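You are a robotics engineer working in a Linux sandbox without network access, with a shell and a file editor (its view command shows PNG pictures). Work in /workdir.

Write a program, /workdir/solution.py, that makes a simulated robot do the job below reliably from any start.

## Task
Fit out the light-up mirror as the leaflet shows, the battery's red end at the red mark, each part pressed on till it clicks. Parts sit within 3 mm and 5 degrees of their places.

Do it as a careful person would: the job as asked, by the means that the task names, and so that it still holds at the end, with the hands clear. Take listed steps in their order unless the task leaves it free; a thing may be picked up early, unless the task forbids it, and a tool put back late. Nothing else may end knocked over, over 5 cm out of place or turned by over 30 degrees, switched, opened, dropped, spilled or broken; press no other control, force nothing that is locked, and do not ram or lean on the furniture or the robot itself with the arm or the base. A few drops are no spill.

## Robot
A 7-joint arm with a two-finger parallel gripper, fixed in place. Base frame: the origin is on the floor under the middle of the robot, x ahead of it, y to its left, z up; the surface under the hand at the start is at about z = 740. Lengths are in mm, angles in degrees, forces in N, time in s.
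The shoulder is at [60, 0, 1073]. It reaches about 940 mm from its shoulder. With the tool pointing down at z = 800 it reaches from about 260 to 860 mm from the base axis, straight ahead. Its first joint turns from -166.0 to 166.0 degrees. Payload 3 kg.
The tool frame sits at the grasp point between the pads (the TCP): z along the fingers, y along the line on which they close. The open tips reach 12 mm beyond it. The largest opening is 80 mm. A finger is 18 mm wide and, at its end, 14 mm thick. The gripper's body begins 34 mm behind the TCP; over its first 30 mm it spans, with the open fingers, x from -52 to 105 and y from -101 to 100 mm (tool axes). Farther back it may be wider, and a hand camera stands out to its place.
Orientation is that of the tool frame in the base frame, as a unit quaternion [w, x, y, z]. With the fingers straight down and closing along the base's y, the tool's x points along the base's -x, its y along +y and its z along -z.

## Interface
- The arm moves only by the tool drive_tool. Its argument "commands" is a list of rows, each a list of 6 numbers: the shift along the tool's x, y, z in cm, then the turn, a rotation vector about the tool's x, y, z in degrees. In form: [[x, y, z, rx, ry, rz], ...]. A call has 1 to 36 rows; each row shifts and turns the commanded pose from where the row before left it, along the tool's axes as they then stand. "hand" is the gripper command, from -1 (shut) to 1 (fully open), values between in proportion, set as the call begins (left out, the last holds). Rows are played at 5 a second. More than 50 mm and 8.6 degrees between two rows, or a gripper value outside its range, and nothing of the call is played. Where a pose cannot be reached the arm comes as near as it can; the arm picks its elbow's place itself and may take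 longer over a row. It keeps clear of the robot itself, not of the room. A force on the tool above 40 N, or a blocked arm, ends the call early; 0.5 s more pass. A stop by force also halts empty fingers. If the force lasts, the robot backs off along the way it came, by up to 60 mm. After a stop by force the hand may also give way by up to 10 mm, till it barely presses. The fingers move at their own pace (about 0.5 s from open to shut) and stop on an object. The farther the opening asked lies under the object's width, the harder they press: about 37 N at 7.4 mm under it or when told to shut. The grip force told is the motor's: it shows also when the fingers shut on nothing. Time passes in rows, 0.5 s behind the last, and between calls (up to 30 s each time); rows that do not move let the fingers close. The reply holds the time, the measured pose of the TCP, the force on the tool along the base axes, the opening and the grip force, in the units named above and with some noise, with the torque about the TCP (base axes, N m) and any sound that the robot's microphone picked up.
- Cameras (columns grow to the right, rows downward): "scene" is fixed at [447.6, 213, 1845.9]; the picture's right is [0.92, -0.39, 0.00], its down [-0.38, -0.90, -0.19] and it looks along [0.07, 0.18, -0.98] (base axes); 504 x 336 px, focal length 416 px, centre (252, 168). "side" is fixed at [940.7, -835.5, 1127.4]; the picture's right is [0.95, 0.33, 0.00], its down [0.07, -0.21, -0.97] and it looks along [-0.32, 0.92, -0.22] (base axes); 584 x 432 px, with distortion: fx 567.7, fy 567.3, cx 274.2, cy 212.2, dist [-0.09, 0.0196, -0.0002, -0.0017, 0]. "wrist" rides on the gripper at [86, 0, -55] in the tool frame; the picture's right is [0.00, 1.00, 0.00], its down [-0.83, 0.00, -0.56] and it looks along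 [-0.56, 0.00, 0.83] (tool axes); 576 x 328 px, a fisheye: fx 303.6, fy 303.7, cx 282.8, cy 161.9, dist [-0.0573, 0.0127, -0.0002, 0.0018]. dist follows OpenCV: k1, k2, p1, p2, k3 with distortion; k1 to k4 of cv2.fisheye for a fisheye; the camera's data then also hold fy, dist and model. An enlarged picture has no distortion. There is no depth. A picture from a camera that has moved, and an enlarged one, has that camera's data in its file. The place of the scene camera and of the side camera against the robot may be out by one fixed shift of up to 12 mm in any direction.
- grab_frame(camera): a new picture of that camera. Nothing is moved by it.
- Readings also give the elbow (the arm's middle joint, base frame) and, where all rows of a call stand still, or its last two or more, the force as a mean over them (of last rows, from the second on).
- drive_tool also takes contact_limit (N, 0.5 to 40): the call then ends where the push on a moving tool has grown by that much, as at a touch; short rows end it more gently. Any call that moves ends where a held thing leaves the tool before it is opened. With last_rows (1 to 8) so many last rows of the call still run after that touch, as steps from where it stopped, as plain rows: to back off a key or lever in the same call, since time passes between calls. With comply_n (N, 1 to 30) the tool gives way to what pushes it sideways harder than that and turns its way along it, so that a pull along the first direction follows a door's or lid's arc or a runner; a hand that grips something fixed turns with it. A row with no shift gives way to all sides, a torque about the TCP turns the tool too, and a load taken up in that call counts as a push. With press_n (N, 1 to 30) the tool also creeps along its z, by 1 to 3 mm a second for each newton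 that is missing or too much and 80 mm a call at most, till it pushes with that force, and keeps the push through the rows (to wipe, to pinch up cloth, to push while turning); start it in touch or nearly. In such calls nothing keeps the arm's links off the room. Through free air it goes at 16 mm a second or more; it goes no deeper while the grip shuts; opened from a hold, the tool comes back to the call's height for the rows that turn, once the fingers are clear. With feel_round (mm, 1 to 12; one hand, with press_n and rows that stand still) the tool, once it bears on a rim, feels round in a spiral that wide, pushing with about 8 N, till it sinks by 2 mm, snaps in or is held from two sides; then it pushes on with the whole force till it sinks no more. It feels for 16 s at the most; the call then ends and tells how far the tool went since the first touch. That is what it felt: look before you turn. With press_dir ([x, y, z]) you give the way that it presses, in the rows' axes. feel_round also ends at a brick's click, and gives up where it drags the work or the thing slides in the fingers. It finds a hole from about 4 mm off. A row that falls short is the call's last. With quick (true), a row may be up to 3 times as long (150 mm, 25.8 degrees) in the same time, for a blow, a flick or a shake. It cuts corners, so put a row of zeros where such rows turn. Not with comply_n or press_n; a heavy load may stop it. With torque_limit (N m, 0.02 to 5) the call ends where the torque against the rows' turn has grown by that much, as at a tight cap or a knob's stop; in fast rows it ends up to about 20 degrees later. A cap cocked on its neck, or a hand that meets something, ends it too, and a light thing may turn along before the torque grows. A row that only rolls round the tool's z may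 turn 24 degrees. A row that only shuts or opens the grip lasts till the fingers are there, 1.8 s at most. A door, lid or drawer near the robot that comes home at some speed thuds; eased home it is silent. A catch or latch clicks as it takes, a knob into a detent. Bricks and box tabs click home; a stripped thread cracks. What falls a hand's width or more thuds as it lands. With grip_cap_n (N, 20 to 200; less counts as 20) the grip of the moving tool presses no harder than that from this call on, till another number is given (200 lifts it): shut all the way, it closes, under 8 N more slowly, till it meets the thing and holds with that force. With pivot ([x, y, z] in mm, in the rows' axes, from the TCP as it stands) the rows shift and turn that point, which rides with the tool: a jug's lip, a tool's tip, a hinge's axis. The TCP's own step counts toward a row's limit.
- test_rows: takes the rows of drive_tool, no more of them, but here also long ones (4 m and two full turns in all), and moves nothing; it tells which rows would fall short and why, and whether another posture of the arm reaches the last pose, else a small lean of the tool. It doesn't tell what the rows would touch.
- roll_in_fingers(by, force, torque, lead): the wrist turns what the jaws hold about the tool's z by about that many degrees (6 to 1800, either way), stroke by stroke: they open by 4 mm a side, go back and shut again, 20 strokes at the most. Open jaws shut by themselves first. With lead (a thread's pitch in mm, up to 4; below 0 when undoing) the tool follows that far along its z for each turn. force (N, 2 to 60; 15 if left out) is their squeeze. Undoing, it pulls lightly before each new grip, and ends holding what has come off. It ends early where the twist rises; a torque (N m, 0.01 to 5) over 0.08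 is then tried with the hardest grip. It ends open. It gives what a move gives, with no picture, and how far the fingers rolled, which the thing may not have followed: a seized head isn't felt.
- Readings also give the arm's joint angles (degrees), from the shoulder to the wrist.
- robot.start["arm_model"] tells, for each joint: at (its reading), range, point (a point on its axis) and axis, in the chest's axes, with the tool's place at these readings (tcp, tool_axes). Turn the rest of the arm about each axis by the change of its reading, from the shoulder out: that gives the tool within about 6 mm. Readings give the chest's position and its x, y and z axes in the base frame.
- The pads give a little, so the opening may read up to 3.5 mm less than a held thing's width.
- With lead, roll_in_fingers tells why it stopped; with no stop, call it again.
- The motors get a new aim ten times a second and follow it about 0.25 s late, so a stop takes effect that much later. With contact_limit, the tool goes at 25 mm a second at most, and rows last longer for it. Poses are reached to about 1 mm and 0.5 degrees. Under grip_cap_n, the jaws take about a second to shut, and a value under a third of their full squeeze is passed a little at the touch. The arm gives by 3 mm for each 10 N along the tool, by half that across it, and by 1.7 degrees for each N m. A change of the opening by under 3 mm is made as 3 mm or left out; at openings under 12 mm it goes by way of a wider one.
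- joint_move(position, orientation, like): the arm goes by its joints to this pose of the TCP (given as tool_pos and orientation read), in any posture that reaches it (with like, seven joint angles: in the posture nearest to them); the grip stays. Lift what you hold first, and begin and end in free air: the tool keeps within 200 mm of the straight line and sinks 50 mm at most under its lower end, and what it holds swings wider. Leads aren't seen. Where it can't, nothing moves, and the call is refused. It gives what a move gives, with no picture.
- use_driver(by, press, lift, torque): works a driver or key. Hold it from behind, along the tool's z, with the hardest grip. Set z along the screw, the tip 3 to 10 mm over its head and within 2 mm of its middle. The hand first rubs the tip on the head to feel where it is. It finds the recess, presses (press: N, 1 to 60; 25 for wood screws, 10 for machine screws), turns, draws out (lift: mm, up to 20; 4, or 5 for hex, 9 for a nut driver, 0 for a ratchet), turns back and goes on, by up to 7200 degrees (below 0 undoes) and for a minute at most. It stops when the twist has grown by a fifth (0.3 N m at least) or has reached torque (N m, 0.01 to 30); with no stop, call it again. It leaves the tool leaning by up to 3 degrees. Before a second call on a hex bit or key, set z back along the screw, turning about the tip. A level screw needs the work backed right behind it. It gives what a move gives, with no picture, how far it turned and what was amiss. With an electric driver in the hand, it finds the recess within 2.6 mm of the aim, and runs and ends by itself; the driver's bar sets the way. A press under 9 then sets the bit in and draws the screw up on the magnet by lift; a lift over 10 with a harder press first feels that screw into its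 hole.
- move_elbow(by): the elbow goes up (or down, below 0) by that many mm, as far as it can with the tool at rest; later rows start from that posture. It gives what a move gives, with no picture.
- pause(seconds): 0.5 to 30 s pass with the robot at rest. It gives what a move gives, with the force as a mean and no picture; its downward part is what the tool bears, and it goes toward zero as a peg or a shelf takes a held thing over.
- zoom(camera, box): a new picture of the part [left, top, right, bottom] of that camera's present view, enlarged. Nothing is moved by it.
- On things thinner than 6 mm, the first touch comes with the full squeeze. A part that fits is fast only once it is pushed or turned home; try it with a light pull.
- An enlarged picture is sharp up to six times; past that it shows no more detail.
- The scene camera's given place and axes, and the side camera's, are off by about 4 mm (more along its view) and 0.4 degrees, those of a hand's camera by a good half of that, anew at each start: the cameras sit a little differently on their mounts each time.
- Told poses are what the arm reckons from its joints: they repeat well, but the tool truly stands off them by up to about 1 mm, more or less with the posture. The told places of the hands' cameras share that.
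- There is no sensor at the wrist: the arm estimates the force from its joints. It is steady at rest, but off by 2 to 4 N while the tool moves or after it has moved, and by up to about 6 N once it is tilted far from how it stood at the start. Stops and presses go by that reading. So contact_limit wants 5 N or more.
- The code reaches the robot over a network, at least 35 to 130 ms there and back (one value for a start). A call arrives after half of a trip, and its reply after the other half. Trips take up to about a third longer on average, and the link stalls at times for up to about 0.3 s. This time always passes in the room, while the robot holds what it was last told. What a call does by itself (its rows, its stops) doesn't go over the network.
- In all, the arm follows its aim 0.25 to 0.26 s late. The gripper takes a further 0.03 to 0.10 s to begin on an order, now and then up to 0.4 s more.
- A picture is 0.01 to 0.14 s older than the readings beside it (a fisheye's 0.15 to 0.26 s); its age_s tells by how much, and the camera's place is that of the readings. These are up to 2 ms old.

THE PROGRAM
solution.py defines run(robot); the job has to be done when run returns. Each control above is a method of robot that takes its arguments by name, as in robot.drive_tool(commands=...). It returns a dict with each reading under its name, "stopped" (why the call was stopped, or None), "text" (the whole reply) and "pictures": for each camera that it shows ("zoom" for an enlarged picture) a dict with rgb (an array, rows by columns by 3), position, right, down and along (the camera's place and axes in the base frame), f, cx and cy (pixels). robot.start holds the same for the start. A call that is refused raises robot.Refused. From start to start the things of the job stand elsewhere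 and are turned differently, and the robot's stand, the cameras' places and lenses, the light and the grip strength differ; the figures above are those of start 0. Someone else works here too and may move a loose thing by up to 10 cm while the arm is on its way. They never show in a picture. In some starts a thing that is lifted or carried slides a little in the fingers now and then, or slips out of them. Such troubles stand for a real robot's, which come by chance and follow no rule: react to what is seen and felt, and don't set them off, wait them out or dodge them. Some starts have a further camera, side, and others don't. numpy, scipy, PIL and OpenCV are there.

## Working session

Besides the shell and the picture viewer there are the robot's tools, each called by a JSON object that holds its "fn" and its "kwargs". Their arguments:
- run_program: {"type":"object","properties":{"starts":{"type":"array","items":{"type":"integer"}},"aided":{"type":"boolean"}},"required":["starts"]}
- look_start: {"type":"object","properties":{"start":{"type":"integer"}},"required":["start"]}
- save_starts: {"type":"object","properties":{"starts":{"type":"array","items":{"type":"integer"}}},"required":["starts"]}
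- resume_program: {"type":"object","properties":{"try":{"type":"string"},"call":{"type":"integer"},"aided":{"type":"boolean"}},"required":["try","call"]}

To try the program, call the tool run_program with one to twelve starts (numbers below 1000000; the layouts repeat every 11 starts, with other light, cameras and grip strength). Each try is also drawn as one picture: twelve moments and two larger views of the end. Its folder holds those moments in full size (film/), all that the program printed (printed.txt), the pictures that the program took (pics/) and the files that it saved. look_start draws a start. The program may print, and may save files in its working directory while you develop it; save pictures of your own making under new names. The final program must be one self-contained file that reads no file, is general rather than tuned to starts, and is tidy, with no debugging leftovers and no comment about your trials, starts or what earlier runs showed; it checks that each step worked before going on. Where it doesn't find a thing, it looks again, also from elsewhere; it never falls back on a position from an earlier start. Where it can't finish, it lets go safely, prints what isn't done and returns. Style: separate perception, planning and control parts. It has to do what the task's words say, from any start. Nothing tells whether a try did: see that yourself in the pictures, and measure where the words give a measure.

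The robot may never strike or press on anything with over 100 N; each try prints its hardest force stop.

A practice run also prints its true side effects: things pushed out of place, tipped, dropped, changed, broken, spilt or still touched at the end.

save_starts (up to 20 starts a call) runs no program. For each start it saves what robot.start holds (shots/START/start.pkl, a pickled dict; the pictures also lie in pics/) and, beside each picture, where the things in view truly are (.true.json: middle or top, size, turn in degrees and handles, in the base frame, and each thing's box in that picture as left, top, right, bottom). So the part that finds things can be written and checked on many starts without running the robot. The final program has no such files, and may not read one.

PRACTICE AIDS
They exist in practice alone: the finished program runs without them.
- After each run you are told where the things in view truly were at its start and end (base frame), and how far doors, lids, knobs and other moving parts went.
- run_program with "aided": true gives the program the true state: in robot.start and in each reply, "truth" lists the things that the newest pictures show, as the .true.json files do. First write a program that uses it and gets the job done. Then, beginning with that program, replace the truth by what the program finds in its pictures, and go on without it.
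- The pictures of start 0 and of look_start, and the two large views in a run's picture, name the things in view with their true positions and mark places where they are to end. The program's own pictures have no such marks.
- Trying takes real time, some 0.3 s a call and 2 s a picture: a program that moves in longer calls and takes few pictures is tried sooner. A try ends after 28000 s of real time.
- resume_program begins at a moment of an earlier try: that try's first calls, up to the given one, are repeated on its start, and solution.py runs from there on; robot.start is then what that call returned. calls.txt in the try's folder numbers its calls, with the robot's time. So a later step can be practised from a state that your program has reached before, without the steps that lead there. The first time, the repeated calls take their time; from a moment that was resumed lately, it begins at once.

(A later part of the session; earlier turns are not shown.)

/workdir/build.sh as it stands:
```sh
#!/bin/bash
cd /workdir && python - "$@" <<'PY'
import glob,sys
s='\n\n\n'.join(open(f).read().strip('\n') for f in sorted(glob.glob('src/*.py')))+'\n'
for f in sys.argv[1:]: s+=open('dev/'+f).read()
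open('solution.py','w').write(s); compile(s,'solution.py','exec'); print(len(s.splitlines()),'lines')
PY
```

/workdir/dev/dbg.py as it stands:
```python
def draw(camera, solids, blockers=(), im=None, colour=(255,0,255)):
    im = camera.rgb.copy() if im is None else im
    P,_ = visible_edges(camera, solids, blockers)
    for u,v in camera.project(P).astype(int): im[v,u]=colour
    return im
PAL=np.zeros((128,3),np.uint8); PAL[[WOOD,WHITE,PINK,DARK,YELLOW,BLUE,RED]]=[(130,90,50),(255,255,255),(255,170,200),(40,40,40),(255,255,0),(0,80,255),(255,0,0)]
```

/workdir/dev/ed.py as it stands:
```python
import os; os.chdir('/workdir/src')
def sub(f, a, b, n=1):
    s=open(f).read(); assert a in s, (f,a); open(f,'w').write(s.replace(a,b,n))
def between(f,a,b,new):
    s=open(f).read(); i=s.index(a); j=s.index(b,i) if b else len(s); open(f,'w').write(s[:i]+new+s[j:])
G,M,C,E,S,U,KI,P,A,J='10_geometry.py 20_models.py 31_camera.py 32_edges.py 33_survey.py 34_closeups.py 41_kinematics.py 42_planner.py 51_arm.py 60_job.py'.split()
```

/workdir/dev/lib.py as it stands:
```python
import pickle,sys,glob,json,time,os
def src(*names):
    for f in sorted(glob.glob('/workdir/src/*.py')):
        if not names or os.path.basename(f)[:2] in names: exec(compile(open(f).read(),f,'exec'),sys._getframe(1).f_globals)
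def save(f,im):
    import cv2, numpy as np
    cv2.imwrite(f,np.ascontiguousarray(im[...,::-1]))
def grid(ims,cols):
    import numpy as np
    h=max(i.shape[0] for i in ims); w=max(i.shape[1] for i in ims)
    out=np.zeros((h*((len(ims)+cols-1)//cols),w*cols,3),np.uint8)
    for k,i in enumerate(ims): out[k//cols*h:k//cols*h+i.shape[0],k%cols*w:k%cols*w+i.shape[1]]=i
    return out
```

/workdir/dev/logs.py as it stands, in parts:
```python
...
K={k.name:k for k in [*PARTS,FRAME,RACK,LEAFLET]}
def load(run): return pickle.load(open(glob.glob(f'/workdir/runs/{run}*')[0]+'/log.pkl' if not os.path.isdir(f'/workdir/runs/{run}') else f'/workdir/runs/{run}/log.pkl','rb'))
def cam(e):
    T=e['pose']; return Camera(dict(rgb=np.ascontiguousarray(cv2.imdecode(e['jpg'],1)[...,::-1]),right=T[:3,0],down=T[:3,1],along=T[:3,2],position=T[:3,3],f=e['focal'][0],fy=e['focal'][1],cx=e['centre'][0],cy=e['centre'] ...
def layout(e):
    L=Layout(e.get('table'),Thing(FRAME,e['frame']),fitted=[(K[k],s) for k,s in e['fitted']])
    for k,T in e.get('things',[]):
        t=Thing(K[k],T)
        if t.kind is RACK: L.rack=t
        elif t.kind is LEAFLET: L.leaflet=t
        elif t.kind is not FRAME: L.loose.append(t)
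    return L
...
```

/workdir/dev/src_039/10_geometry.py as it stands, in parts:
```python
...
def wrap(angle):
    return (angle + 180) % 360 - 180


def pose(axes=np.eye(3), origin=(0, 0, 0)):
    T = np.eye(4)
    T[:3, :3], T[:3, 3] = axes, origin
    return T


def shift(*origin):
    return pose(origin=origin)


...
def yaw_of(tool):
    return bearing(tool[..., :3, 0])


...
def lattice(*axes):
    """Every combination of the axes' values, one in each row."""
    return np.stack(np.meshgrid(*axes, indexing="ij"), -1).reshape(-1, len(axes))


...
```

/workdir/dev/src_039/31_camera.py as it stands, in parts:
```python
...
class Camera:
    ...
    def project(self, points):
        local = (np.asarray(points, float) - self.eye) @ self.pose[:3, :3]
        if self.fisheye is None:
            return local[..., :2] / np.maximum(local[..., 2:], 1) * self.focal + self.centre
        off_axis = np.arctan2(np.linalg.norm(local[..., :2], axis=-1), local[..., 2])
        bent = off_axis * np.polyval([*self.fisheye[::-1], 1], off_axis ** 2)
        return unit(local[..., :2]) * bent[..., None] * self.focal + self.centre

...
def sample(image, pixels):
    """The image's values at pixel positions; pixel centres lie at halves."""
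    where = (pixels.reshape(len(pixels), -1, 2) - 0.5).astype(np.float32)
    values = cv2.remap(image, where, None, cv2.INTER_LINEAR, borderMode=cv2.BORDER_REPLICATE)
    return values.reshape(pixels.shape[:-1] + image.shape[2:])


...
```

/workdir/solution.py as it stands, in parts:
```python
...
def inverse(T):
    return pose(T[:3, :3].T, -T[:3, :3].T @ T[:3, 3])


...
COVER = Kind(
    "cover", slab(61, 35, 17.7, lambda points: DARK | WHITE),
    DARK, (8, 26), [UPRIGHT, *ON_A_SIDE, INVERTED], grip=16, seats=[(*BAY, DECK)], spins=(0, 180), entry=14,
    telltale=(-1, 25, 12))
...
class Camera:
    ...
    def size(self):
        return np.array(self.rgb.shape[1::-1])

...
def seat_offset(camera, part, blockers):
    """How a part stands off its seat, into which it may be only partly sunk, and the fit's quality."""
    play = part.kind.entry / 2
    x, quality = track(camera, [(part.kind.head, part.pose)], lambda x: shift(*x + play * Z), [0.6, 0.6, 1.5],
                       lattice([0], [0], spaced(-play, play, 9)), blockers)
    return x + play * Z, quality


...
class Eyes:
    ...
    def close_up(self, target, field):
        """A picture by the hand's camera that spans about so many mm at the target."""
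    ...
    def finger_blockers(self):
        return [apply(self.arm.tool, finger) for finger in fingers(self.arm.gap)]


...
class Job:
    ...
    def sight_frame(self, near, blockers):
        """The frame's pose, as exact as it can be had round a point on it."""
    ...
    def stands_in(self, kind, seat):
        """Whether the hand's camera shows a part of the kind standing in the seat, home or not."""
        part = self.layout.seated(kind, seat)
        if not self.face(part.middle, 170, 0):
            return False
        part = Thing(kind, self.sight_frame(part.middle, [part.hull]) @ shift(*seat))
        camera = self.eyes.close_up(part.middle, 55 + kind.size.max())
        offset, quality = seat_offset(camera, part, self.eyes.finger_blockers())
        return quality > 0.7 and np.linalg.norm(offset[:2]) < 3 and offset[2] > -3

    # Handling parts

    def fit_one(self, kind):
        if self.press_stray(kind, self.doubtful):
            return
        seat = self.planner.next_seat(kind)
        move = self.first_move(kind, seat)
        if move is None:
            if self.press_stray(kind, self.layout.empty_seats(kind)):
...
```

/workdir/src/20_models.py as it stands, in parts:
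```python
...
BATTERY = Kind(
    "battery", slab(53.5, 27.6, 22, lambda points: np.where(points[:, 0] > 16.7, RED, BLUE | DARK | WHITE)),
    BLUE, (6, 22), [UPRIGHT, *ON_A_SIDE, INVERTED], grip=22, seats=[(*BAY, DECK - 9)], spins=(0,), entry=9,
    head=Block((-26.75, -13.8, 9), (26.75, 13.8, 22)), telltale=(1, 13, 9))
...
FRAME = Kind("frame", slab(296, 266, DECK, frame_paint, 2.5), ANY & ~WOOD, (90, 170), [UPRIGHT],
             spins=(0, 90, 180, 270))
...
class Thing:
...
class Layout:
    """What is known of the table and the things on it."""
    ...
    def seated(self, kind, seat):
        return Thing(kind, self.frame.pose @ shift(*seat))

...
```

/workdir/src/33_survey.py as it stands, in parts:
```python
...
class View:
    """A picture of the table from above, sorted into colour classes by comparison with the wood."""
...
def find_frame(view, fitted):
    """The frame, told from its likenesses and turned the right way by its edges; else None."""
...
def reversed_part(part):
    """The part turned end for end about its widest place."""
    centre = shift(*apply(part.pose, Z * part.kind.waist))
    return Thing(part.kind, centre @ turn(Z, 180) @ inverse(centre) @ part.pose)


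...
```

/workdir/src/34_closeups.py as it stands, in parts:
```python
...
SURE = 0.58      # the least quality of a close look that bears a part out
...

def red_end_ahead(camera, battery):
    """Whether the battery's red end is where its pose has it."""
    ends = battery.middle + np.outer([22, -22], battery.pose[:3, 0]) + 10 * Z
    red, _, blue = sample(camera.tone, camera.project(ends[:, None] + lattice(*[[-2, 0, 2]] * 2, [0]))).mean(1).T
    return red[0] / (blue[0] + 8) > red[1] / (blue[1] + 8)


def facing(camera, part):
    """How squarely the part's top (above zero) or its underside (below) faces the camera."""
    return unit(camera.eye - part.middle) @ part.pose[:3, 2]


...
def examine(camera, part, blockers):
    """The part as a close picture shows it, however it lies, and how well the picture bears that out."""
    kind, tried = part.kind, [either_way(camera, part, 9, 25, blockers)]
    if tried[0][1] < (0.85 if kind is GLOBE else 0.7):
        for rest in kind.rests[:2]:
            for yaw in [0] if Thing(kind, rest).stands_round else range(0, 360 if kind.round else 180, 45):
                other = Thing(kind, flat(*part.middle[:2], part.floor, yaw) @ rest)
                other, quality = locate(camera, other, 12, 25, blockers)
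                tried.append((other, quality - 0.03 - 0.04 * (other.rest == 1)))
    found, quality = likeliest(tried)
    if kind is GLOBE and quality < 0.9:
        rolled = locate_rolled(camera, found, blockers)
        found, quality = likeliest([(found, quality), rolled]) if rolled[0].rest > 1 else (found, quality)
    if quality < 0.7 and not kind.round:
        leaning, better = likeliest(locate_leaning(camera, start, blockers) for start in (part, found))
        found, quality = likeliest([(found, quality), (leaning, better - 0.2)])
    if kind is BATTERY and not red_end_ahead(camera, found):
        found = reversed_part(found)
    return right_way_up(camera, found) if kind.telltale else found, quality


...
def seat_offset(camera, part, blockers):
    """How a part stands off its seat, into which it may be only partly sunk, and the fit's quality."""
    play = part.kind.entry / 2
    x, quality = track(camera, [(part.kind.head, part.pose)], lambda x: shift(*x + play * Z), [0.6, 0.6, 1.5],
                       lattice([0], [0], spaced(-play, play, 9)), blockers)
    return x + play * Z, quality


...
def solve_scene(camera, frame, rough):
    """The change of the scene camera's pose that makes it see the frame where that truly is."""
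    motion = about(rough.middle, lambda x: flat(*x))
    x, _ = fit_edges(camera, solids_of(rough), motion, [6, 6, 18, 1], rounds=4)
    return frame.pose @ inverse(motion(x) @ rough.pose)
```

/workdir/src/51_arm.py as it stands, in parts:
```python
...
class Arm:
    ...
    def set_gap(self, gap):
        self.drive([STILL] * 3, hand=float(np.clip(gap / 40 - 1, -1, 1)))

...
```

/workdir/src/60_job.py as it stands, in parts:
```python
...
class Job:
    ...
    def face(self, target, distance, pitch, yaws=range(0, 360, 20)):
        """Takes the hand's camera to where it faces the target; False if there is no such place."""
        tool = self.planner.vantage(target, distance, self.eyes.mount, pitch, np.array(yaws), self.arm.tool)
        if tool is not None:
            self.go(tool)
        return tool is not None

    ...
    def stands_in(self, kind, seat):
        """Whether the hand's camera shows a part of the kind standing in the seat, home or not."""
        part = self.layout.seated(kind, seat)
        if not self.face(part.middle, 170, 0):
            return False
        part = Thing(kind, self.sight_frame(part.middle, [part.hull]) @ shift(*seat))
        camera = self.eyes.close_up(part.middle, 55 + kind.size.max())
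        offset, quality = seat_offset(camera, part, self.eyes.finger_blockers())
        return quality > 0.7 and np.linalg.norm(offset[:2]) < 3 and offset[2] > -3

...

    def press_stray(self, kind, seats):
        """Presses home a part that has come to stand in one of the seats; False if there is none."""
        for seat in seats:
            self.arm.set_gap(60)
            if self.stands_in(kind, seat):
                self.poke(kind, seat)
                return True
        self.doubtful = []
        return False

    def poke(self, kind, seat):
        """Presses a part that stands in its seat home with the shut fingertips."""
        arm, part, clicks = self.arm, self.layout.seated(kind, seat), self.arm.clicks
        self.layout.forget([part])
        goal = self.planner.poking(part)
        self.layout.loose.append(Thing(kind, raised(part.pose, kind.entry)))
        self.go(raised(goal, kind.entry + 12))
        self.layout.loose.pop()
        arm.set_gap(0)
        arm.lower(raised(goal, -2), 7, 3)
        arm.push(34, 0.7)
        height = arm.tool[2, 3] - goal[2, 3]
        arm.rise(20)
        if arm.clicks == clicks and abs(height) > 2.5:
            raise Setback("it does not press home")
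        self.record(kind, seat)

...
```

```bash
cd /workdir; grep -h "  scene" runs/04[78]_*/printed.txt runs/03[4-8]_*/printed.txt | sed 's/.*scene \[//; s/\].*//' | awk -F, '{print $3+0}' | sort -n | tr '\n' ' '; echo; cd dev; cat > t64.py <<'E'
from logs import *
for run in sys.argv[1:]:
    g=load(run); sv=[e for e in g if e['tag']=='survey'][1]; truth=Thing(FRAME,sv['frame']); out=[]
    for dz in (-40,-28,-18,18,28,40):
        c=cam(sv); good=c.pose.copy(); c.pose=shift(*c.pose[:3,2]*dz)@c.pose
        L=Layout(sv['table'])
        f=find_frame(View(c,L.table),[])
        if f is None: out.append(f'{dz}: none'); continue
        D=solve_scene(c,truth,f); c.pose=D@c.pose
        out.append(f'{dz}: {np.linalg.norm((c.pose-good)[:3,3]):.1f}/{wrap(yaw_of(f.pose)-yaw_of(truth.pose)):.0f}')
    print(run[-3:],' | '.join(out),flush=True)
E
python t64.py 048_start70{0,1,2,3,4,5} > /tmp/a.txt & python t64.py 048_start7{06,07,08,09,10} > /tmp/b.txt; wait; cat /tmp/a.txt /tmp/b.txt
```

```text
-11 -11 -9.4 -9.3 -9.1 -8.4 -7.9 -7.6 -6.8 -6.6 -6.5 -6.5 -6.4 -4.9 -4.2 -4 -3.6 -3.4 -2.7 -2.6 -2.3 -2 -1.9 -1.8 -1.7 -1.5 -1.5 -1.3 -1.2 -1.2 -1.1 -1 -0.1 0.1 0.4 0.5 1.1 1.1 1.2 1.7 1.7 2.8 3.3 3.4 3.7 4 4.1 4.6 4.7 4.7 4.8 5.2 5.2 5.2 6 6.6 9.3 9.7 11.1 
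700 -40: 0.0/0 | -28: 0.1/0 | -18: 0.1/0 | 18: 0.1/-0 | 28: none | 40: none
701 -40: none | -28: 0.1/0 | -18: 0.1/0 | 18: 0.1/-0 | 28: 0.1/-0 | 40: 0.0/-0
702 -40: 0.1/1 | -28: 0.1/0 | -18: 0.1/0 | 18: 0.1/0 | 28: 0.1/0 | 40: none
703 -40: 0.0/-0 | -28: 0.1/0 | -18: 0.0/0 | 18: 0.1/-0 | 28: 0.0/-0 | 40: 0.1/-0
704 -40: none | -28: 0.1/-0 | -18: 0.0/0 | 18: 0.1/-0 | 28: 0.0/-0 | 40: none
705 -40: 0.3/-0 | -28: 0.2/-0 | -18: 0.1/-0 | 18: 0.1/-0 | 28: 0.1/-0 | 40: 0.1/-0
706 -40: 0.0/-1 | -28: 0.0/-0 | -18: 0.0/-0 | 18: 0.0/0 | 28: 0.1/-0 | 40: 0.1/0
707 -40: 0.1/-0 | -28: 0.1/-0 | -18: 0.1/-0 | 18: 0.1/0 | 28: 0.2/0 | 40: 0.2/-1
708 -40: none | -28: 0.0/-0 | -18: 0.1/0 | 18: 0.0/-0 | 28: 0.0/-0 | 40: 0.0/-0
709 -40: 0.2/0 | -28: 0.1/-0 | -18: 0.1/-0 | 18: 0.1/-0 | 28: 0.1/-0 | 40: 0.1/-0
710 -40: none | -28: 0.0/0 | -18: 0.0/0 | 18: 0.0/-0 | 28: 0.0/-0 | 40: none
```

```bash
cd /workdir/dev; cat > e4.py <<'E'
from ed import *
between(U,'def red_end_ahead(','def facing(','''def red_end(camera, battery):
    """1 if the battery's red end is where its pose has it, -1 if it is at the other end, 0 if there is none."""
    ends = battery.middle + np.outer([22, -22], battery.pose[:3, 0]) + 10 * Z
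    red, _, blue = sample(camera.tone, camera.project(ends[:, None] + lattice(*[[-2, 0, 2]] * 2, [0]))).mean(1).T
    ahead, behind = np.log((red + 8) / (blue + 8))
    return np.sign(ahead - behind) * (abs(ahead - behind) > 0.4)


''')
sub(U,'''    if kind is BATTERY and not red_end_ahead(camera, found):
        found = reversed_part(found)
''','''    if kind is BATTERY:
        end = red_end(camera, found)
        found, quality = reversed_part(found) if end < 0 else found, quality * abs(end)
''')
sub(U,'''    return x + play * Z, quality
''','''    return x + play * Z, quality * (part.kind is not BATTERY or red_end(camera, part) > 0)
''')
sub(J,'return quality > 0.7 and np.linalg.norm(offset[:2])','return quality > SURE and np.linalg.norm(offset[:2])')
between(J,'    def press_stray(','    def poke(','''    def press_stray(self, kind, seats):
        """Presses home a part that has come to stand in one of the seats; False if there is none."""
        seat = next((seat for seat in seats if self.stands_in(kind, seat)), None)
        self.doubtful = []
        if seat:
            self.poke(kind, seat)
        return bool(seat)

''')
sub(J,'''        part = self.layout.seated(kind, seat)
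        if not self.face(part.middle, 170, 0):''','''        part = self.layout.seated(kind, seat)
        self.arm.set_gap(60)
        if not self.face(part.middle, 170, 0):''')
E
python e4.py; cat > t65.py <<'E'
from logs import *
def val(camera,battery):
    ends = battery.middle + np.outer([22, -22], battery.pose[:3, 0]) + 10 * Z
    red, _, blue = sample(camera.tone, camera.project(ends[:, None] + lattice(*[[-2, 0, 2]] * 2, [0]))).mean(1).T
    a,b=np.log((red + 8) / (blue + 8)); return a-b
ex=[];si=[];sq={}
for d in sorted(glob.glob('/workdir/runs/04[78]_*')+glob.glob('/workdir/runs/03[4-8]_*')):
    if not os.path.exists(d+'/log.pkl'): continue
    for i,e in enumerate(pickle.load(open(d+'/log.pkl','rb'))):
        if e.get('kind')=='battery' and e['tag']=='examine': ex.append((round(val(cam(e),Thing(BATTERY,e['found'])),1),round(e['q'],2)))
        if e.get('kind')=='battery' and e['tag']=='sits': si.append((round(val(cam(e),Thing(BATTERY,e['prior'])),1),round(e['q'],2)))
        if e['tag']=='sits':
            o=e['found'][:3,3]-e['prior'][:3,3]
            if np.linalg.norm(o[:2])<3 and o[2]>-3 and .45<e['q']<.8: sq.setdefault(e['kind'],[]).append((d[-12:].replace('_start',':'),i,round(e['q'],2)))
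f=lambda l:' '.join(f'{a}/{b}' for a,b in l)
print(f(sorted(ex)[:26])); print(f(sorted(si))); print({k:[(a,b,float(c)) for a,b,c in v] for k,v in sq.items()})
E
python t65.py
```

```text
-0.0/0.09 0.0/0.14 -0.0/0.46 0.0/0.47 -0.0/0.52 0.0/0.52 0.0/0.55 0.0/0.55 0.0/0.55 0.0/0.56 0.0/0.59 -0.0/0.6 -0.0/0.61 0.0/0.61 0.0/0.62 1.2999999523162842/0.81 1.2999999523162842/0.99 1.2999999523162842/1.0 1.2999999523162842/1.0 1.399999976158142/0.9 1.600000023841858/0.85 1.600000023841858/0.96 1.600000023841858/0.99 1.600000023841858/0.99 1.600000023841858/0.99 1.7000000476837158/0.8
-1.0/0.36 -0.0/0.32 0.0/0.36 0.0/0.46 -0.0/0.48 0.0/0.58 -0.0/0.68 0.0/0.68 0.0/0.68 0.0/0.68 0.0/0.68 -0.0/0.69 -0.0/0.7 0.10000000149011612/0.36 0.10000000149011612/0.37 0.10000000149011612/0.38 0.10000000149011612/0.39 0.10000000149011612/0.41 1.600000023841858/0.79 1.7999999523162842/0.61 2.299999952316284/0.94
{'cover': [('034:311', 86, 0.63), ('034:315', 86, 0.77), ('047:600', 119, 0.5), ('047:603', 107, 0.67), ('047:603', 121, 0.65), ('047:603', 132, 0.65), ('048:701', 99, 0.68), ('048:701', 109, 0.63), ('048:701', 118, 0.67), ('048:701', 127, 0.63), ('048:701', 144, 0.66)], 'battery': [('047:600', 96, 0.7), ('047:605', 100, 0.68), ('048:701', 86, 0.61), ('048:704', 155, 0.58), ('048:706', 101, 0.79), ('048:710', 90, 0.69)]}
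```

```bash
cd /workdir/dev; cat > e5.py <<'E'
from ed import *
sub(U,'''    return x + play * Z, quality * (part.kind is not BATTERY or red_end(camera, part) > 0)
''','''    return x + play * Z, quality


def bay_agrees(camera, kind, frame):
    """Whether the battery's red end shows as it should with a part of the kind in place; outlines can't tell."""
    shows = red_end(camera, Thing(BATTERY, frame @ shift(*BATTERY.seats[0]))) > 0
    return {BATTERY: shows, COVER: not shows}.get(kind, True)
''')
between(J,'''        part = Thing(kind, self.sight_frame(part.middle''','''    # Handling parts''','''        frame = self.sight_frame(part.middle, [part.hull])
        camera = self.eyes.close_up(part.middle, 55 + kind.size.max())
        offset, quality = seat_offset(camera, Thing(kind, frame @ shift(*seat)), self.eyes.finger_blockers())
        return quality > SURE and np.linalg.norm(offset[:2]) < 3 and offset[2] > -3 and bay_agrees(camera, kind, frame)

''')
E
python e5.py; cat > t66.py <<'E'
from logs import *
for run,i in [('034_start311',86),('034_start315',86),('047_start600',119),('047_start603',107),('047_start603',121),('048_start701',99),('048_start701',149),('047_start600',96),('048_start701',86),('048_start706',101),('048_start710',90)]:
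    e=load(run)[i]; k=K[e['kind']]; print(run[-3:],i,k.name,bay_agrees(cam(e),k,e['prior']@inverse(shift(*k.seats[0]))),end='; ')
E
python t66.py; cd ..; ./build.sh hooks.py; awk 'length>120' src/*.py; python -m pyflakes solution.py 2>&1 | head -5
```

```text
311 86 cover False; 315 86 cover True; 600 119 cover False; 603 107 cover False; 603 121 cover False; 701 99 cover True; 701 149 cover True; 600 96 battery False; 701 86 battery True; 706 101 battery True; 710 90 battery False; 2149 lines
python3.13: No module named pyflakes
```

```bash
cd /workdir && ls && cat build.sh && wc -l src/*.py solution.py && ls runs | tail -5
```

```text
all_scene.png
build.sh
dev
m1.png
m2.png
m3.png
mont.py
pics
runs
shots
solution.py
src
start0
#!/bin/bash
cd /workdir && python - "$@" <<'PY'
import glob,sys
s='\n\n\n'.join(open(f).read().strip('\n') for f in sorted(glob.glob('src/*.py')))+'\n'
for f in sys.argv[1:]: s+=open('dev/'+f).read()
open('solution.py','w').write(s); compile(s,'solution.py','exec'); print(len(s.splitlines()),'lines')
PY
   112 src/10_geometry.py
   308 src/20_models.py
    82 src/31_camera.py
   174 src/32_edges.py
   242 src/33_survey.py
   175 src/34_closeups.py
   102 src/41_kinematics.py
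   340 src/42_planner.py
   170 src/51_arm.py
   365 src/60_job.py
  2149 solution.py
  4219 total
048_start706
048_start707
048_start708
048_start709
048_start710
```

```bash
cd /workdir && cat dev/hooks.py && cat src/60_job.py
```

```text
# ---- development hooks ----
import pickle, time, traceback
_LOG, _J = [], {}
def _t(): return _J['job'].arm.state.get('time_s')
def _r(v, n=1): return np.round(np.asarray(v, float), n).tolist()
def _keep(tag, camera, **kw):
    job = _J['job']
    _LOG.append(dict(tag=tag, t=_t(), jpg=cv2.imencode('.jpg', camera.rgb[..., ::-1], [cv2.IMWRITE_JPEG_QUALITY, 96])[1], pose=camera.pose.copy(), focal=camera.focal, centre=camera.centre,
                     tool=job.arm.tool, q_arm=job.arm.posture, gap=job.arm.gap, frame=None if job.layout.frame is None else job.layout.frame.pose.copy(), fitted=[(k.name, s) for k, s in job.layout.fitted], **kw))
    return len(_LOG) - 1
def _wrap(name, after):
    f = globals()[name]
    def g(*a, **k):
        r = f(*a, **k); after(r, *a, **k); return r
    globals()[name] = g
def _delta(A, B, axes, at):
    D = A @ inverse(B)
    return _r((apply(D, at) - at) @ axes), _r(Rotation.from_matrix(D[:3, :3]).as_rotvec(degrees=True) @ axes)
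_wrap('examine', lambda r, c, p, b, *a: print('  #%d examine' % _keep('examine', c, kind=p.kind.name, prior=p.pose, found=r[0].pose, q=r[1]), p.kind.name, r[0].rest, _r(r[0].middle[:2]), 'moved', _r(r[0].middle - p.middle), round(angle_between(p.pose, r[0].pose)), 'q%.2f' % r[1]))
def _lvl(): return flat(0, 0, 0, yaw_of(_J['job'].arm.tool))[:3, :3]
_wrap('track_frame', lambda r, c, l, n, b, *a: print('  #%d frame' % _keep('frame', c, near=n, blockers=b, found=r[0], q=r[1]), *_delta(r[0], l.frame.pose, _lvl(), n), 'q%.2f' % r[1]))
_wrap('track_held', lambda r, c, p, tool, gap, *a: print('  #%d held' % _keep('held', c, kind=p.kind.name, prior=p.pose, found=r[0], q=r[1]), *_delta(r[0], p.pose, _lvl(), p.middle), 'q%.2f' % r[1]))
_wrap('seat_offset', lambda r, c, p, b: print('  #%d sits' % _keep('sits', c, kind=p.kind.name, prior=p.pose, found=shift(*r[0]) @ p.pose, q=r[1]), _r(r[0] @ _lvl()), 'q%.2f' % r[1]))
_wrap('frame_marks', lambda r, c, f, b: print('  #%d marks' % _keep('marks', c, blockers=b), 'q%.2f' % r[2]))
_wrap('best_mounting', lambda r, *a: print('  mount', _r(r[0][:3, 3], 2), _r(Rotation.from_matrix(r[0][:3, :3]).as_rotvec(degrees=True), 2), 'frame', _r(r[1].middle), round(yaw_of(r[1].pose), 2), 'misfit %.2f' % r[2]))
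_wrap('solve_scene', lambda r, c, f, g: print('  scene', *_delta(r, np.eye(4), np.eye(3), f.middle)))
_wrap('read_layout', lambda r, v, l, *a: print('  #%d survey' % _keep('survey', v.camera, table=l.table, things=[(t.kind.name, t.pose) for t in (l.frame, l.leaflet, l.rack, *l.loose) if t]), r, [sum(p.kind is k for p in l.loose) for k in PARTS], 'odd', [(p.kind.name, p.rest) for p in l.loose if p.rest], _r(l.frame.middle) if l.frame else None))
def _method(cls, name, before=None, after=None):
    f = getattr(cls, name)
    def g(self, *a, **k):
        if before: before(self, *a, **k)
        r = f(self, *a, **k)
        if after: after(self, r, *a, **k)
        return r
    setattr(cls, name, g)
def _drove(self, r, rows, **o):
    s = self.state; goal = _J.get('goal')
    if s['stopped'] or s.get('heard') or 'feel_round' in o or (goal is not None and 'contact_limit' in o):
        where = _r((self.tool[:3, 3] - goal[:3, 3]) @ _lvl()) if goal is not None else s['tool_pos']
        stop = s['stopped'] or ''
        print('    ', {k: round(v, 1) for k, v in o.items()}, where, 'F', s['wrist_force'], 'gap', s['finger_gap'], s.get('heard') or '', 'stop' if 'contact_limit' in o and 'force' in stop and 'passed its limit' not in stop else stop[:200])
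_method(Arm, 'drive', after=_drove)
_method(Job, '__init__', before=lambda self, robot: _J.update(job=self))
_method(Job, 'pick', before=lambda self, m: (_J.update(goal=None), print('t%.0f pick' % _t(), m.part.kind.name, _r(m.part.middle[:2], 0), 'pitch %.0f gap %.0f cost %.1f ->' % (pitch_of(m.pick), m.gap, m.cost), m.seat or _r(m.put[:2, 3], 0))), after=lambda self, r, m: print('   gap', self.arm.gap, self.arm.state['grip_force']))
_method(Job, 'line_up', before=lambda self, m: _J.update(goal=None), after=lambda self, r, m: _J.update(goal=r))
_method(Job, 'let_go', before=lambda self: _J.update(goal=None))
_method(Job, 'fit', after=lambda self, r, m: _J.update(goal=None))
_method(Job, 'poke', before=lambda self, *a: print('  POKE'))
def _routed(self, r, *a):
    if r is None:
        print('  NOROUTE', len(_LOG), _r(np.degrees(a[1]), 0), _r(a[0][:3, 3], 0), _r(a[2][:3, 3], 0))
        L = self.layout
        _LOG.append(dict(tag='noroute', args=a, table=L.table, frame=L.frame.pose, clutter=L.clutter, tool=a[0], fitted=[(k.name, s) for k, s in L.fitted], things=[(t.kind.name, t.pose) for t in (L.frame, L.leaflet, L.rack, *L.loose) if t]))
_method(Planner, 'route', after=_routed)
_run = run
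def run(robot):
    t0 = time.time(); c0 = time.process_time()
    try:
        _run(robot)
    except Exception:
        traceback.print_exc(); print(traceback.format_exc())
    finally:
        pickle.dump(_LOG, open('log.pkl', 'wb'))
        print(' ' * 2500 + '\nEND fitted', len(_J['job'].layout.fitted), 'sim %.0f real %.0f cpu %.0f' % (_t(), time.time() - t0, time.process_time() - c0))
_method(Arm, 'raise_elbow', before=lambda self, h: _J.update(e0=(self.state['elbow'][2], self.tool, self.state['joint angles'])), after=lambda self, r, h: print('  ELBOW', round(h), 'rose', round(self.state['elbow'][2] - _J['e0'][0]), 'tool', _r(self.tool[:3, 3] - _J['e0'][1][:3, 3]), _r(_J['e0'][2], 0), _r(self.state['joint angles'], 0), self.state['stopped'] or ''))
_method(Arm, 'rub', before=lambda self, *a: print('  RUB'))
_wrap('marking', lambda r, c, p: print('     marking %.3f facing %.2f' % (r, facing(c, p))) if p.rest or (r > MARKED) != (p.kind is BATTERY) else None)
_method(Arm, 'take_posture', before=lambda self, T, q: print('  UNTWIST', _t(), self.state['joint angles'], self.state['tool_pos'], '->', _r(np.degrees(q), 0)), after=lambda self, r, T, q: print('     ', _t(), self.state['joint angles'], self.state['tool_pos'], self.state['stopped']))
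_method(Planner, 'lookouts', before=lambda self: print('  SWEEP', _t()))
# ======================================================================================
# The job
# ======================================================================================


class Job:
    def __init__(self, robot):
        self.arm = Arm(robot)
        self.eyes = Eyes(robot, self.arm)
        self.layout = Layout(find_table(self.eyes.scene))
        self.kinematics = Kinematics(robot.start)
        self.planner = Planner(self.kinematics, self.layout)
        self.calibrated = False
        self.surveyed = False  # whether the frame has been looked for afresh since the last part went on
        self.carrying = None   # the move under way while a part is in the hand
        self.doubtful = []     # a seat that may hold a part which has not clicked
        self.refuted = []      # sightings that a closer look did not bear out

    def run(self):
        for kind in PARTS:
            while self.layout.empty_seats(kind):
                self.persist(kind)

    def persist(self, kind):
        """Fits one more part of the kind, taking stock after each setback."""
        for attempt in range(8):
            try:
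                if attempt or not self.calibrated:
                    self.let_go()
                    self.take_stock()
                if self.layout.empty_seats(kind):
                    self.fit_one(kind)
                return
            except SETBACKS as setback:
                print(f"{kind.name}: {setback}")
        raise DeadEnd(f"no {kind.name} would go on")

    # Getting about

    def go(self, goal):
        """Moves the tool to the goal, or to a safe height over it, clear of everything known."""
        arm, cloud = self.arm, hand(self.arm.gap)
        if self.carrying:
            hull = self.carrying.part.kind.shape.hull
            cloud = np.vstack([cloud, apply(inverse(self.carrying.grasp.hold), hull[::len(hull) // 100 + 1])])
        goal = self.planner.aloft(goal, cloud)
        path = self.planner.route(arm.tool, arm.posture, goal, cloud, bool(self.carrying))
        if not self.carrying and (path is None or arm.twisted):
            self.regroup()
            path = self.planner.route(arm.tool, arm.posture, goal, cloud, False)
        if path is not None:
            arm.travel([arm.tool, path[0]], path, [path[-1], goal], pace=35 if self.carrying else 45)
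        if not arm.is_at(goal, 12, 5):
            self.planner.failed += [goal, arm.tool] if self.carrying else [goal]
            raise Setback("the arm did not get there")
        sag = self.kinematics.sag(arm.posture, goal)
        if sag > 40:
            arm.raise_elbow(sag)
        return goal

    def regroup(self):
        """Brings the arm to a plain posture by its joints, well above everything."""
        self.arm.rise(max(0.0, TABLE_TOP + TALL - self.arm.tool[2, 3]))
        with suppress(Refusal):
            for tool, posture in self.kinematics.regrouping(self.arm.posture):
                self.arm.take_posture(tool, posture)

    def face(self, target, distance, pitch, yaws=range(0, 360, 20)):
        """Takes the hand's camera to where it faces the target; False if there is no such place."""
        tool = self.planner.vantage(target, distance, self.eyes.mount, pitch, np.array(yaws), self.arm.tool)
        if tool is not None:
            self.go(tool)
        return tool is not None

    def park(self, elsewhere=False):
        self.go(self.planner.parking(self.eyes.scene.eye, self.arm.tool, self.arm.tool if elsewhere else None))

    def let_go(self):
        """Lays down what the hand holds, where it was taken from, and lifts the hand clear."""
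        if self.carrying and self.arm.holding:
            self.lay_down(replace(self.carrying, put=self.carrying.pick))
        self.carrying = None
        if self.arm.state["grip_force"] > 3:
            self.arm.set_gap(self.arm.gap + RELEASE)
        self.clear_off()

    def clear_off(self):
        """Lifts the empty hand straight up to a safe height."""
        arm = self.arm
        arm.rise(max(self.planner.aloft(arm.tool, hand(arm.gap))[2, 3] - arm.tool[2, 3], 35 * bool(self.doubtful)))

    # Looking

    def survey(self, elsewhere=False):
        """Reads the layout from the scene camera; returns the picture, or None if it shows no frame."""
        self.park(elsewhere)
        whole, large = self.eyes.overview()
        self.layout.table = find_table(whole)
        arm = [*self.kinematics.links(self.arm.posture), apply(self.arm.tool, hand(80))]
        self.surveyed = read_layout(View(large, self.layout.table, arm), self.layout, self.refuted)
        return large if self.surveyed else None

    def take_stock(self):
        picture = self.survey() or self.survey(elsewhere=True)
        if picture is None:
            raise Setback("the frame is not to be seen")
        if not self.calibrated:
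            self.calibrate(picture)

    def calibrate(self, overview):
        """Finds both cameras' errors from pictures of the frame taken all round it."""
        rough, sightings = self.layout.frame, []
        facing = self.kinematics.azimuth(rough.middle) + 180
        self.arm.set_gap(80)
        for swing, pitch, distance in ((-110, 0, 250), (-55, -30, 300), (0, 0, 230), (55, -30, 300), (110, 0, 250)):
            if self.face(rough.middle + DECK / 2 * Z, distance, pitch, facing + swing + np.array([-10, 0, 10])):
                camera = self.eyes.close_up(rough.middle, 400)
                *marks, quality = frame_marks(camera, rough, self.eyes.finger_blockers())
                sightings += [(self.arm.tool, camera, *marks)] if quality > 0.5 else []
        if len(sightings) < 3:
            raise Setback("the frame is not where it was seen")
        error, frame, misfit = best_mounting(sightings, rough, self.eyes.mount)
        if misfit > 1.5:
            raise Setback("the pictures of the frame disagree")
        self.eyes.wrist_error, self.layout.frame, self.calibrated = error, frame, True
        self.eyes.scene_error = solve_scene(overview, frame, rough)
        overview.pose = self.eyes.scene_error @ overview.pose
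        self.layout.table = apply(self.eyes.scene_error, self.layout.table) * [1, 1, 0] + TABLE_TOP * Z
        read_layout(View(overview, self.layout.table), self.layout, self.refuted)

    def inspect(self, move):
        """Returns the part as it truly lies, seen from just behind the grasp and, in doubt, from elsewhere."""
        self.arm.set_gap(move.gap + 12)
        self.go(self.planner.looking(move.pick))
        part, quality = self.look_at(move.part)
        if quality < 0.7 and self.face(move.part.middle, 170, -34):
            part, quality = likeliest([(part, quality), self.look_at(move.part)])
        if quality > SURE and part.kind.telltale and abs(part.pose[2, 2]) < 0.5:
            ends = bearing(part.pose[:3, 2]) + np.array([-25, 0, 25, 155, 180, 205])
            if self.face(part.middle, 170, 10, ends):
                part, _ = likeliest([(part, SURE), self.look_at(part)])
        self.layout.loose.remove(move.part)
        if quality <= SURE:
            self.refuted.append(move.part)
            raise Refuted("the part is not where it was seen")
        self.layout.loose.append(part)
        return part

    def look_at(self, part):
        camera = self.eyes.close_up(part.middle, 55 + part.kind.size.max())
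        return examine(camera, part, self.eyes.finger_blockers())

    def sightings(self, kind):
        """Loose parts of the kind: those known, those that new surveys show, those that the hand's camera finds."""
        yield self.layout.lying(kind)
        for elsewhere in (False, True):
            self.survey(elsewhere)
            yield self.layout.lying(kind)
        for spot in self.planner.lookouts():
            self.arm.set_gap(80)
            if self.face(spot, 330, -30):
                view = View(self.eyes.close_up(spot, 500), self.layout.table, self.eyes.finger_blockers())
                parts = [part for part in sight_parts(view, self.layout, self.refuted) if part.kind is kind]
                self.layout.forget(parts)
                self.layout.loose += parts
                yield parts

    def sight_frame(self, near, blockers):
        """The frame's pose, as exact as it can be had round a point on it."""
        camera = self.eyes.close_up(near, 400)
        frame, quality = track_frame(camera, self.layout, near, [*self.eyes.finger_blockers(), *blockers])
        if quality < (0.42 if self.surveyed else 0.77):
            raise Setback("the frame is not where it was")
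        if quality > 0.55 and np.linalg.norm(apply(frame @ inverse(self.layout.frame.pose), near) - near) > 2.5:
            self.layout.frame = Thing(FRAME, flat(*frame[:2, 3], TABLE_TOP, yaw_of(frame)))
        return frame

    def stands_in(self, kind, seat):
        """Whether the hand's camera shows a part of the kind standing in the seat, home or not."""
        part = self.layout.seated(kind, seat)
        self.arm.set_gap(60)
        if not self.face(part.middle, 170, 0):
            return False
        frame = self.sight_frame(part.middle, [part.hull])
        camera = self.eyes.close_up(part.middle, 55 + kind.size.max())
        offset, quality = seat_offset(camera, Thing(kind, frame @ shift(*seat)), self.eyes.finger_blockers())
        return quality > SURE and np.linalg.norm(offset[:2]) < 3 and offset[2] > -3 and bay_agrees(camera, kind, frame)

    # Handling parts

    def fit_one(self, kind):
        if self.press_stray(kind, self.doubtful):
            return
        seat = self.planner.next_seat(kind)
        move = self.first_move(kind, seat)
        if move is None:
            if self.press_stray(kind, self.layout.empty_seats(kind)):
                return
            raise Setback("none that can be taken is to be seen")
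        for _ in range(6):
            self.pick(move)
            if move.seat:
                return self.fit(move)
            move = self.confirmed_move([self.lay_down(move)], seat)
        raise Setback("no good grasp came of laying it down")

    def first_move(self, kind, seat):
        """Searches ever more widely until a close look bears out a part; None if none does."""
        for parts in filter(None, self.sightings(kind)):
            try:
                return self.confirmed_move(parts, seat)
            except Refuted as reason:
                print(f"{kind.name}: {reason}")
        return None

    def confirmed_move(self, parts, seat):
        """The next move, planned anew on a close look at its part until the two agree."""
        looked = None
        for _ in range(4):
            move = self.planner.next_move(parts, seat)
            if move is None:
                self.refuted += parts
                break
            if looked and np.linalg.norm(move.part.middle - looked.part.middle) < 10:
                return move
            looked, parts = move, [self.inspect(move)]
        raise Refuted("no way to take it was found")

    def pick(self, move):
        arm = self.arm
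        arm.set_gap(move.gap)
        arm.settle(self.go(move.pick))
        if arm.lower(move.pick, 8, 5) > 2.5:
            self.planner.failed.append(move.pick)
            raise Setback("the hand met something on its way down")
        hold = squared(move.grasp.hold @ inverse(move.pick) @ arm.tool, move.grasp.hold)
        arm.set_gap(0)
        if not arm.closed_on(move.grasp):
            arm.set_gap(move.gap)
            raise Setback("the fingers did not close on the part")
        move.put, move.grasp = move.put @ inverse(move.grasp.hold) @ hold, replace(move.grasp, hold=hold)
        self.carrying = move
        self.layout.loose.remove(move.part)

    def lay_down(self, move):
        """Sets the part down at the move's end and returns it."""
        if not self.arm.is_at(move.put, 8, 3):
            self.go(move.put)
        for limit in (7, 9, 12):
            if self.arm.lower(move.put, limit, 5) < 5:
                break
        part = self.held().settled(floor_under(self.held().middle, self.layout.platforms))
        self.arm.set_gap(move.gap)
        self.carrying = None
        self.layout.loose.append(part)
        self.clear_off()
        return part

    def held(self):
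        """The part in the hand."""
        return Thing(self.carrying.part.kind, self.arm.tool @ inverse(self.carrying.grasp.hold))

    def fit(self, move):
        """Carries the part to its seat and presses it on till it clicks."""
        arm, clicks, self.doubtful = self.arm, self.arm.clicks, [move.seat]
        for nudge in (0, 0, 1.3, -1.3):
            height = self.insert(move, nudge)
            if arm.clicks > clicks or height < 3:
                break
        else:
            raise Setback("it did not go into its seat")
        if arm.clicks == clicks:
            self.sight_frame(self.held().middle, [self.held().hull])
        if arm.clicks > clicks:
            self.record(move.part.kind, move.seat)
        self.carrying = None
        arm.rise(max(0.0, 0.2 * arm.load - 1))
        arm.set_gap(move.grasp.width + RELEASE)
        self.clear_off()
        if arm.clicks == clicks:
            raise Setback("no click was heard")

    def line_up(self, move):
        """Brings the part over its seat; returns the tool's pose that seats it, as the pictures have it."""
        kind, arm = move.part.kind, self.arm
        for _ in range(3):
            place = inverse(self.layout.frame.pose) @ move.put @ inverse(move.grasp.hold)
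            self.go(raised(move.put, kind.entry + 12))
            held = self.held()
            frame = self.sight_frame(self.layout.seated(kind, move.seat).middle, [held.hull])
            seen, quality = track_held(self.eyes.close_up(held.middle, 45 + kind.size.max()), held, arm.tool, arm.gap)
            if quality < 0.45:
                break
            if np.abs(Thing(kind, seen).hull - held.hull).max() < 2.5 and angle_between(seen, held.pose) < 4:
                move.put = self.layout.frame.pose @ place @ move.grasp.hold
                return frame @ place @ inverse(seen) @ arm.tool
            move.grasp = replace(move.grasp, hold=squared(inverse(seen) @ arm.tool, move.grasp.hold))
            cost, move.put = self.planner.seating(kind, move.seat, move.grasp, Terrain(self.layout))
            if cost == np.inf:
                break
        raise Setback("the part has shifted in the fingers")

    def insert(self, move, nudge):
        """Presses the held part into its seat, aiming so far to the camera's side; returns the height left.

        The full push comes only once the part has entered the seat.
        """
        arm, goal = self.arm, self.line_up(move)
        goal = shift(*nudge * heading(yaw_of(goal))) @ goal
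        mouth = raised(goal, move.part.kind.entry + 4)
        if arm.lower(mouth, 8, 5) > 3 and arm.state["stopped"]:
            raise Setback("the hand met something on its way down")
        arm.settle(mouth)
        if arm.lower(raised(goal, -1), 7, 2) > 4:
            arm.push(15, 1)
        if arm.tool[2, 3] - goal[2, 3] > 6:
            arm.rub(20)
            arm.lower(raised(goal, -1), 12, 1)
        if arm.tool[2, 3] - goal[2, 3] < 7:
            arm.push(31, 0.7)
        return arm.tool[2, 3] - goal[2, 3]

    def press_stray(self, kind, seats):
        """Presses home a part that has come to stand in one of the seats; False if there is none."""
        seat = next((seat for seat in seats if self.stands_in(kind, seat)), None)
        self.doubtful = []
        if seat:
            self.poke(kind, seat)
        return bool(seat)

    def poke(self, kind, seat):
        """Presses a part that stands in its seat home with the shut fingertips."""
        arm, part, clicks = self.arm, self.layout.seated(kind, seat), self.arm.clicks
        self.layout.forget([part])
        goal = self.planner.poking(part)
        self.layout.loose.append(Thing(kind, raised(part.pose, kind.entry)))
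        self.go(raised(goal, kind.entry + 12))
        self.layout.loose.pop()
        arm.set_gap(0)
        arm.lower(raised(goal, -2), 7, 3)
        arm.push(34, 0.7)
        height = arm.tool[2, 3] - goal[2, 3]
        arm.rise(20)
        if arm.clicks == clicks and abs(height) > 2.5:
            raise Setback("it does not press home")
        self.record(kind, seat)

    def record(self, kind, seat):
        self.layout.fitted.append((kind, seat))
        self.doubtful, self.surveyed = [], False

    def report(self):
        for kind in PARTS:
            if self.layout.empty_seats(kind):
                print(f"Not done: {len(self.layout.empty_seats(kind))} x {kind.name}.")


def run(robot):
    job = Job(robot)
    for step in (job.run, job.let_go, job.park):
        try:
            step()
        except (DeadEnd, *SETBACKS) as reason:
            print(f"Stopped: {reason}.")
    job.report()
```

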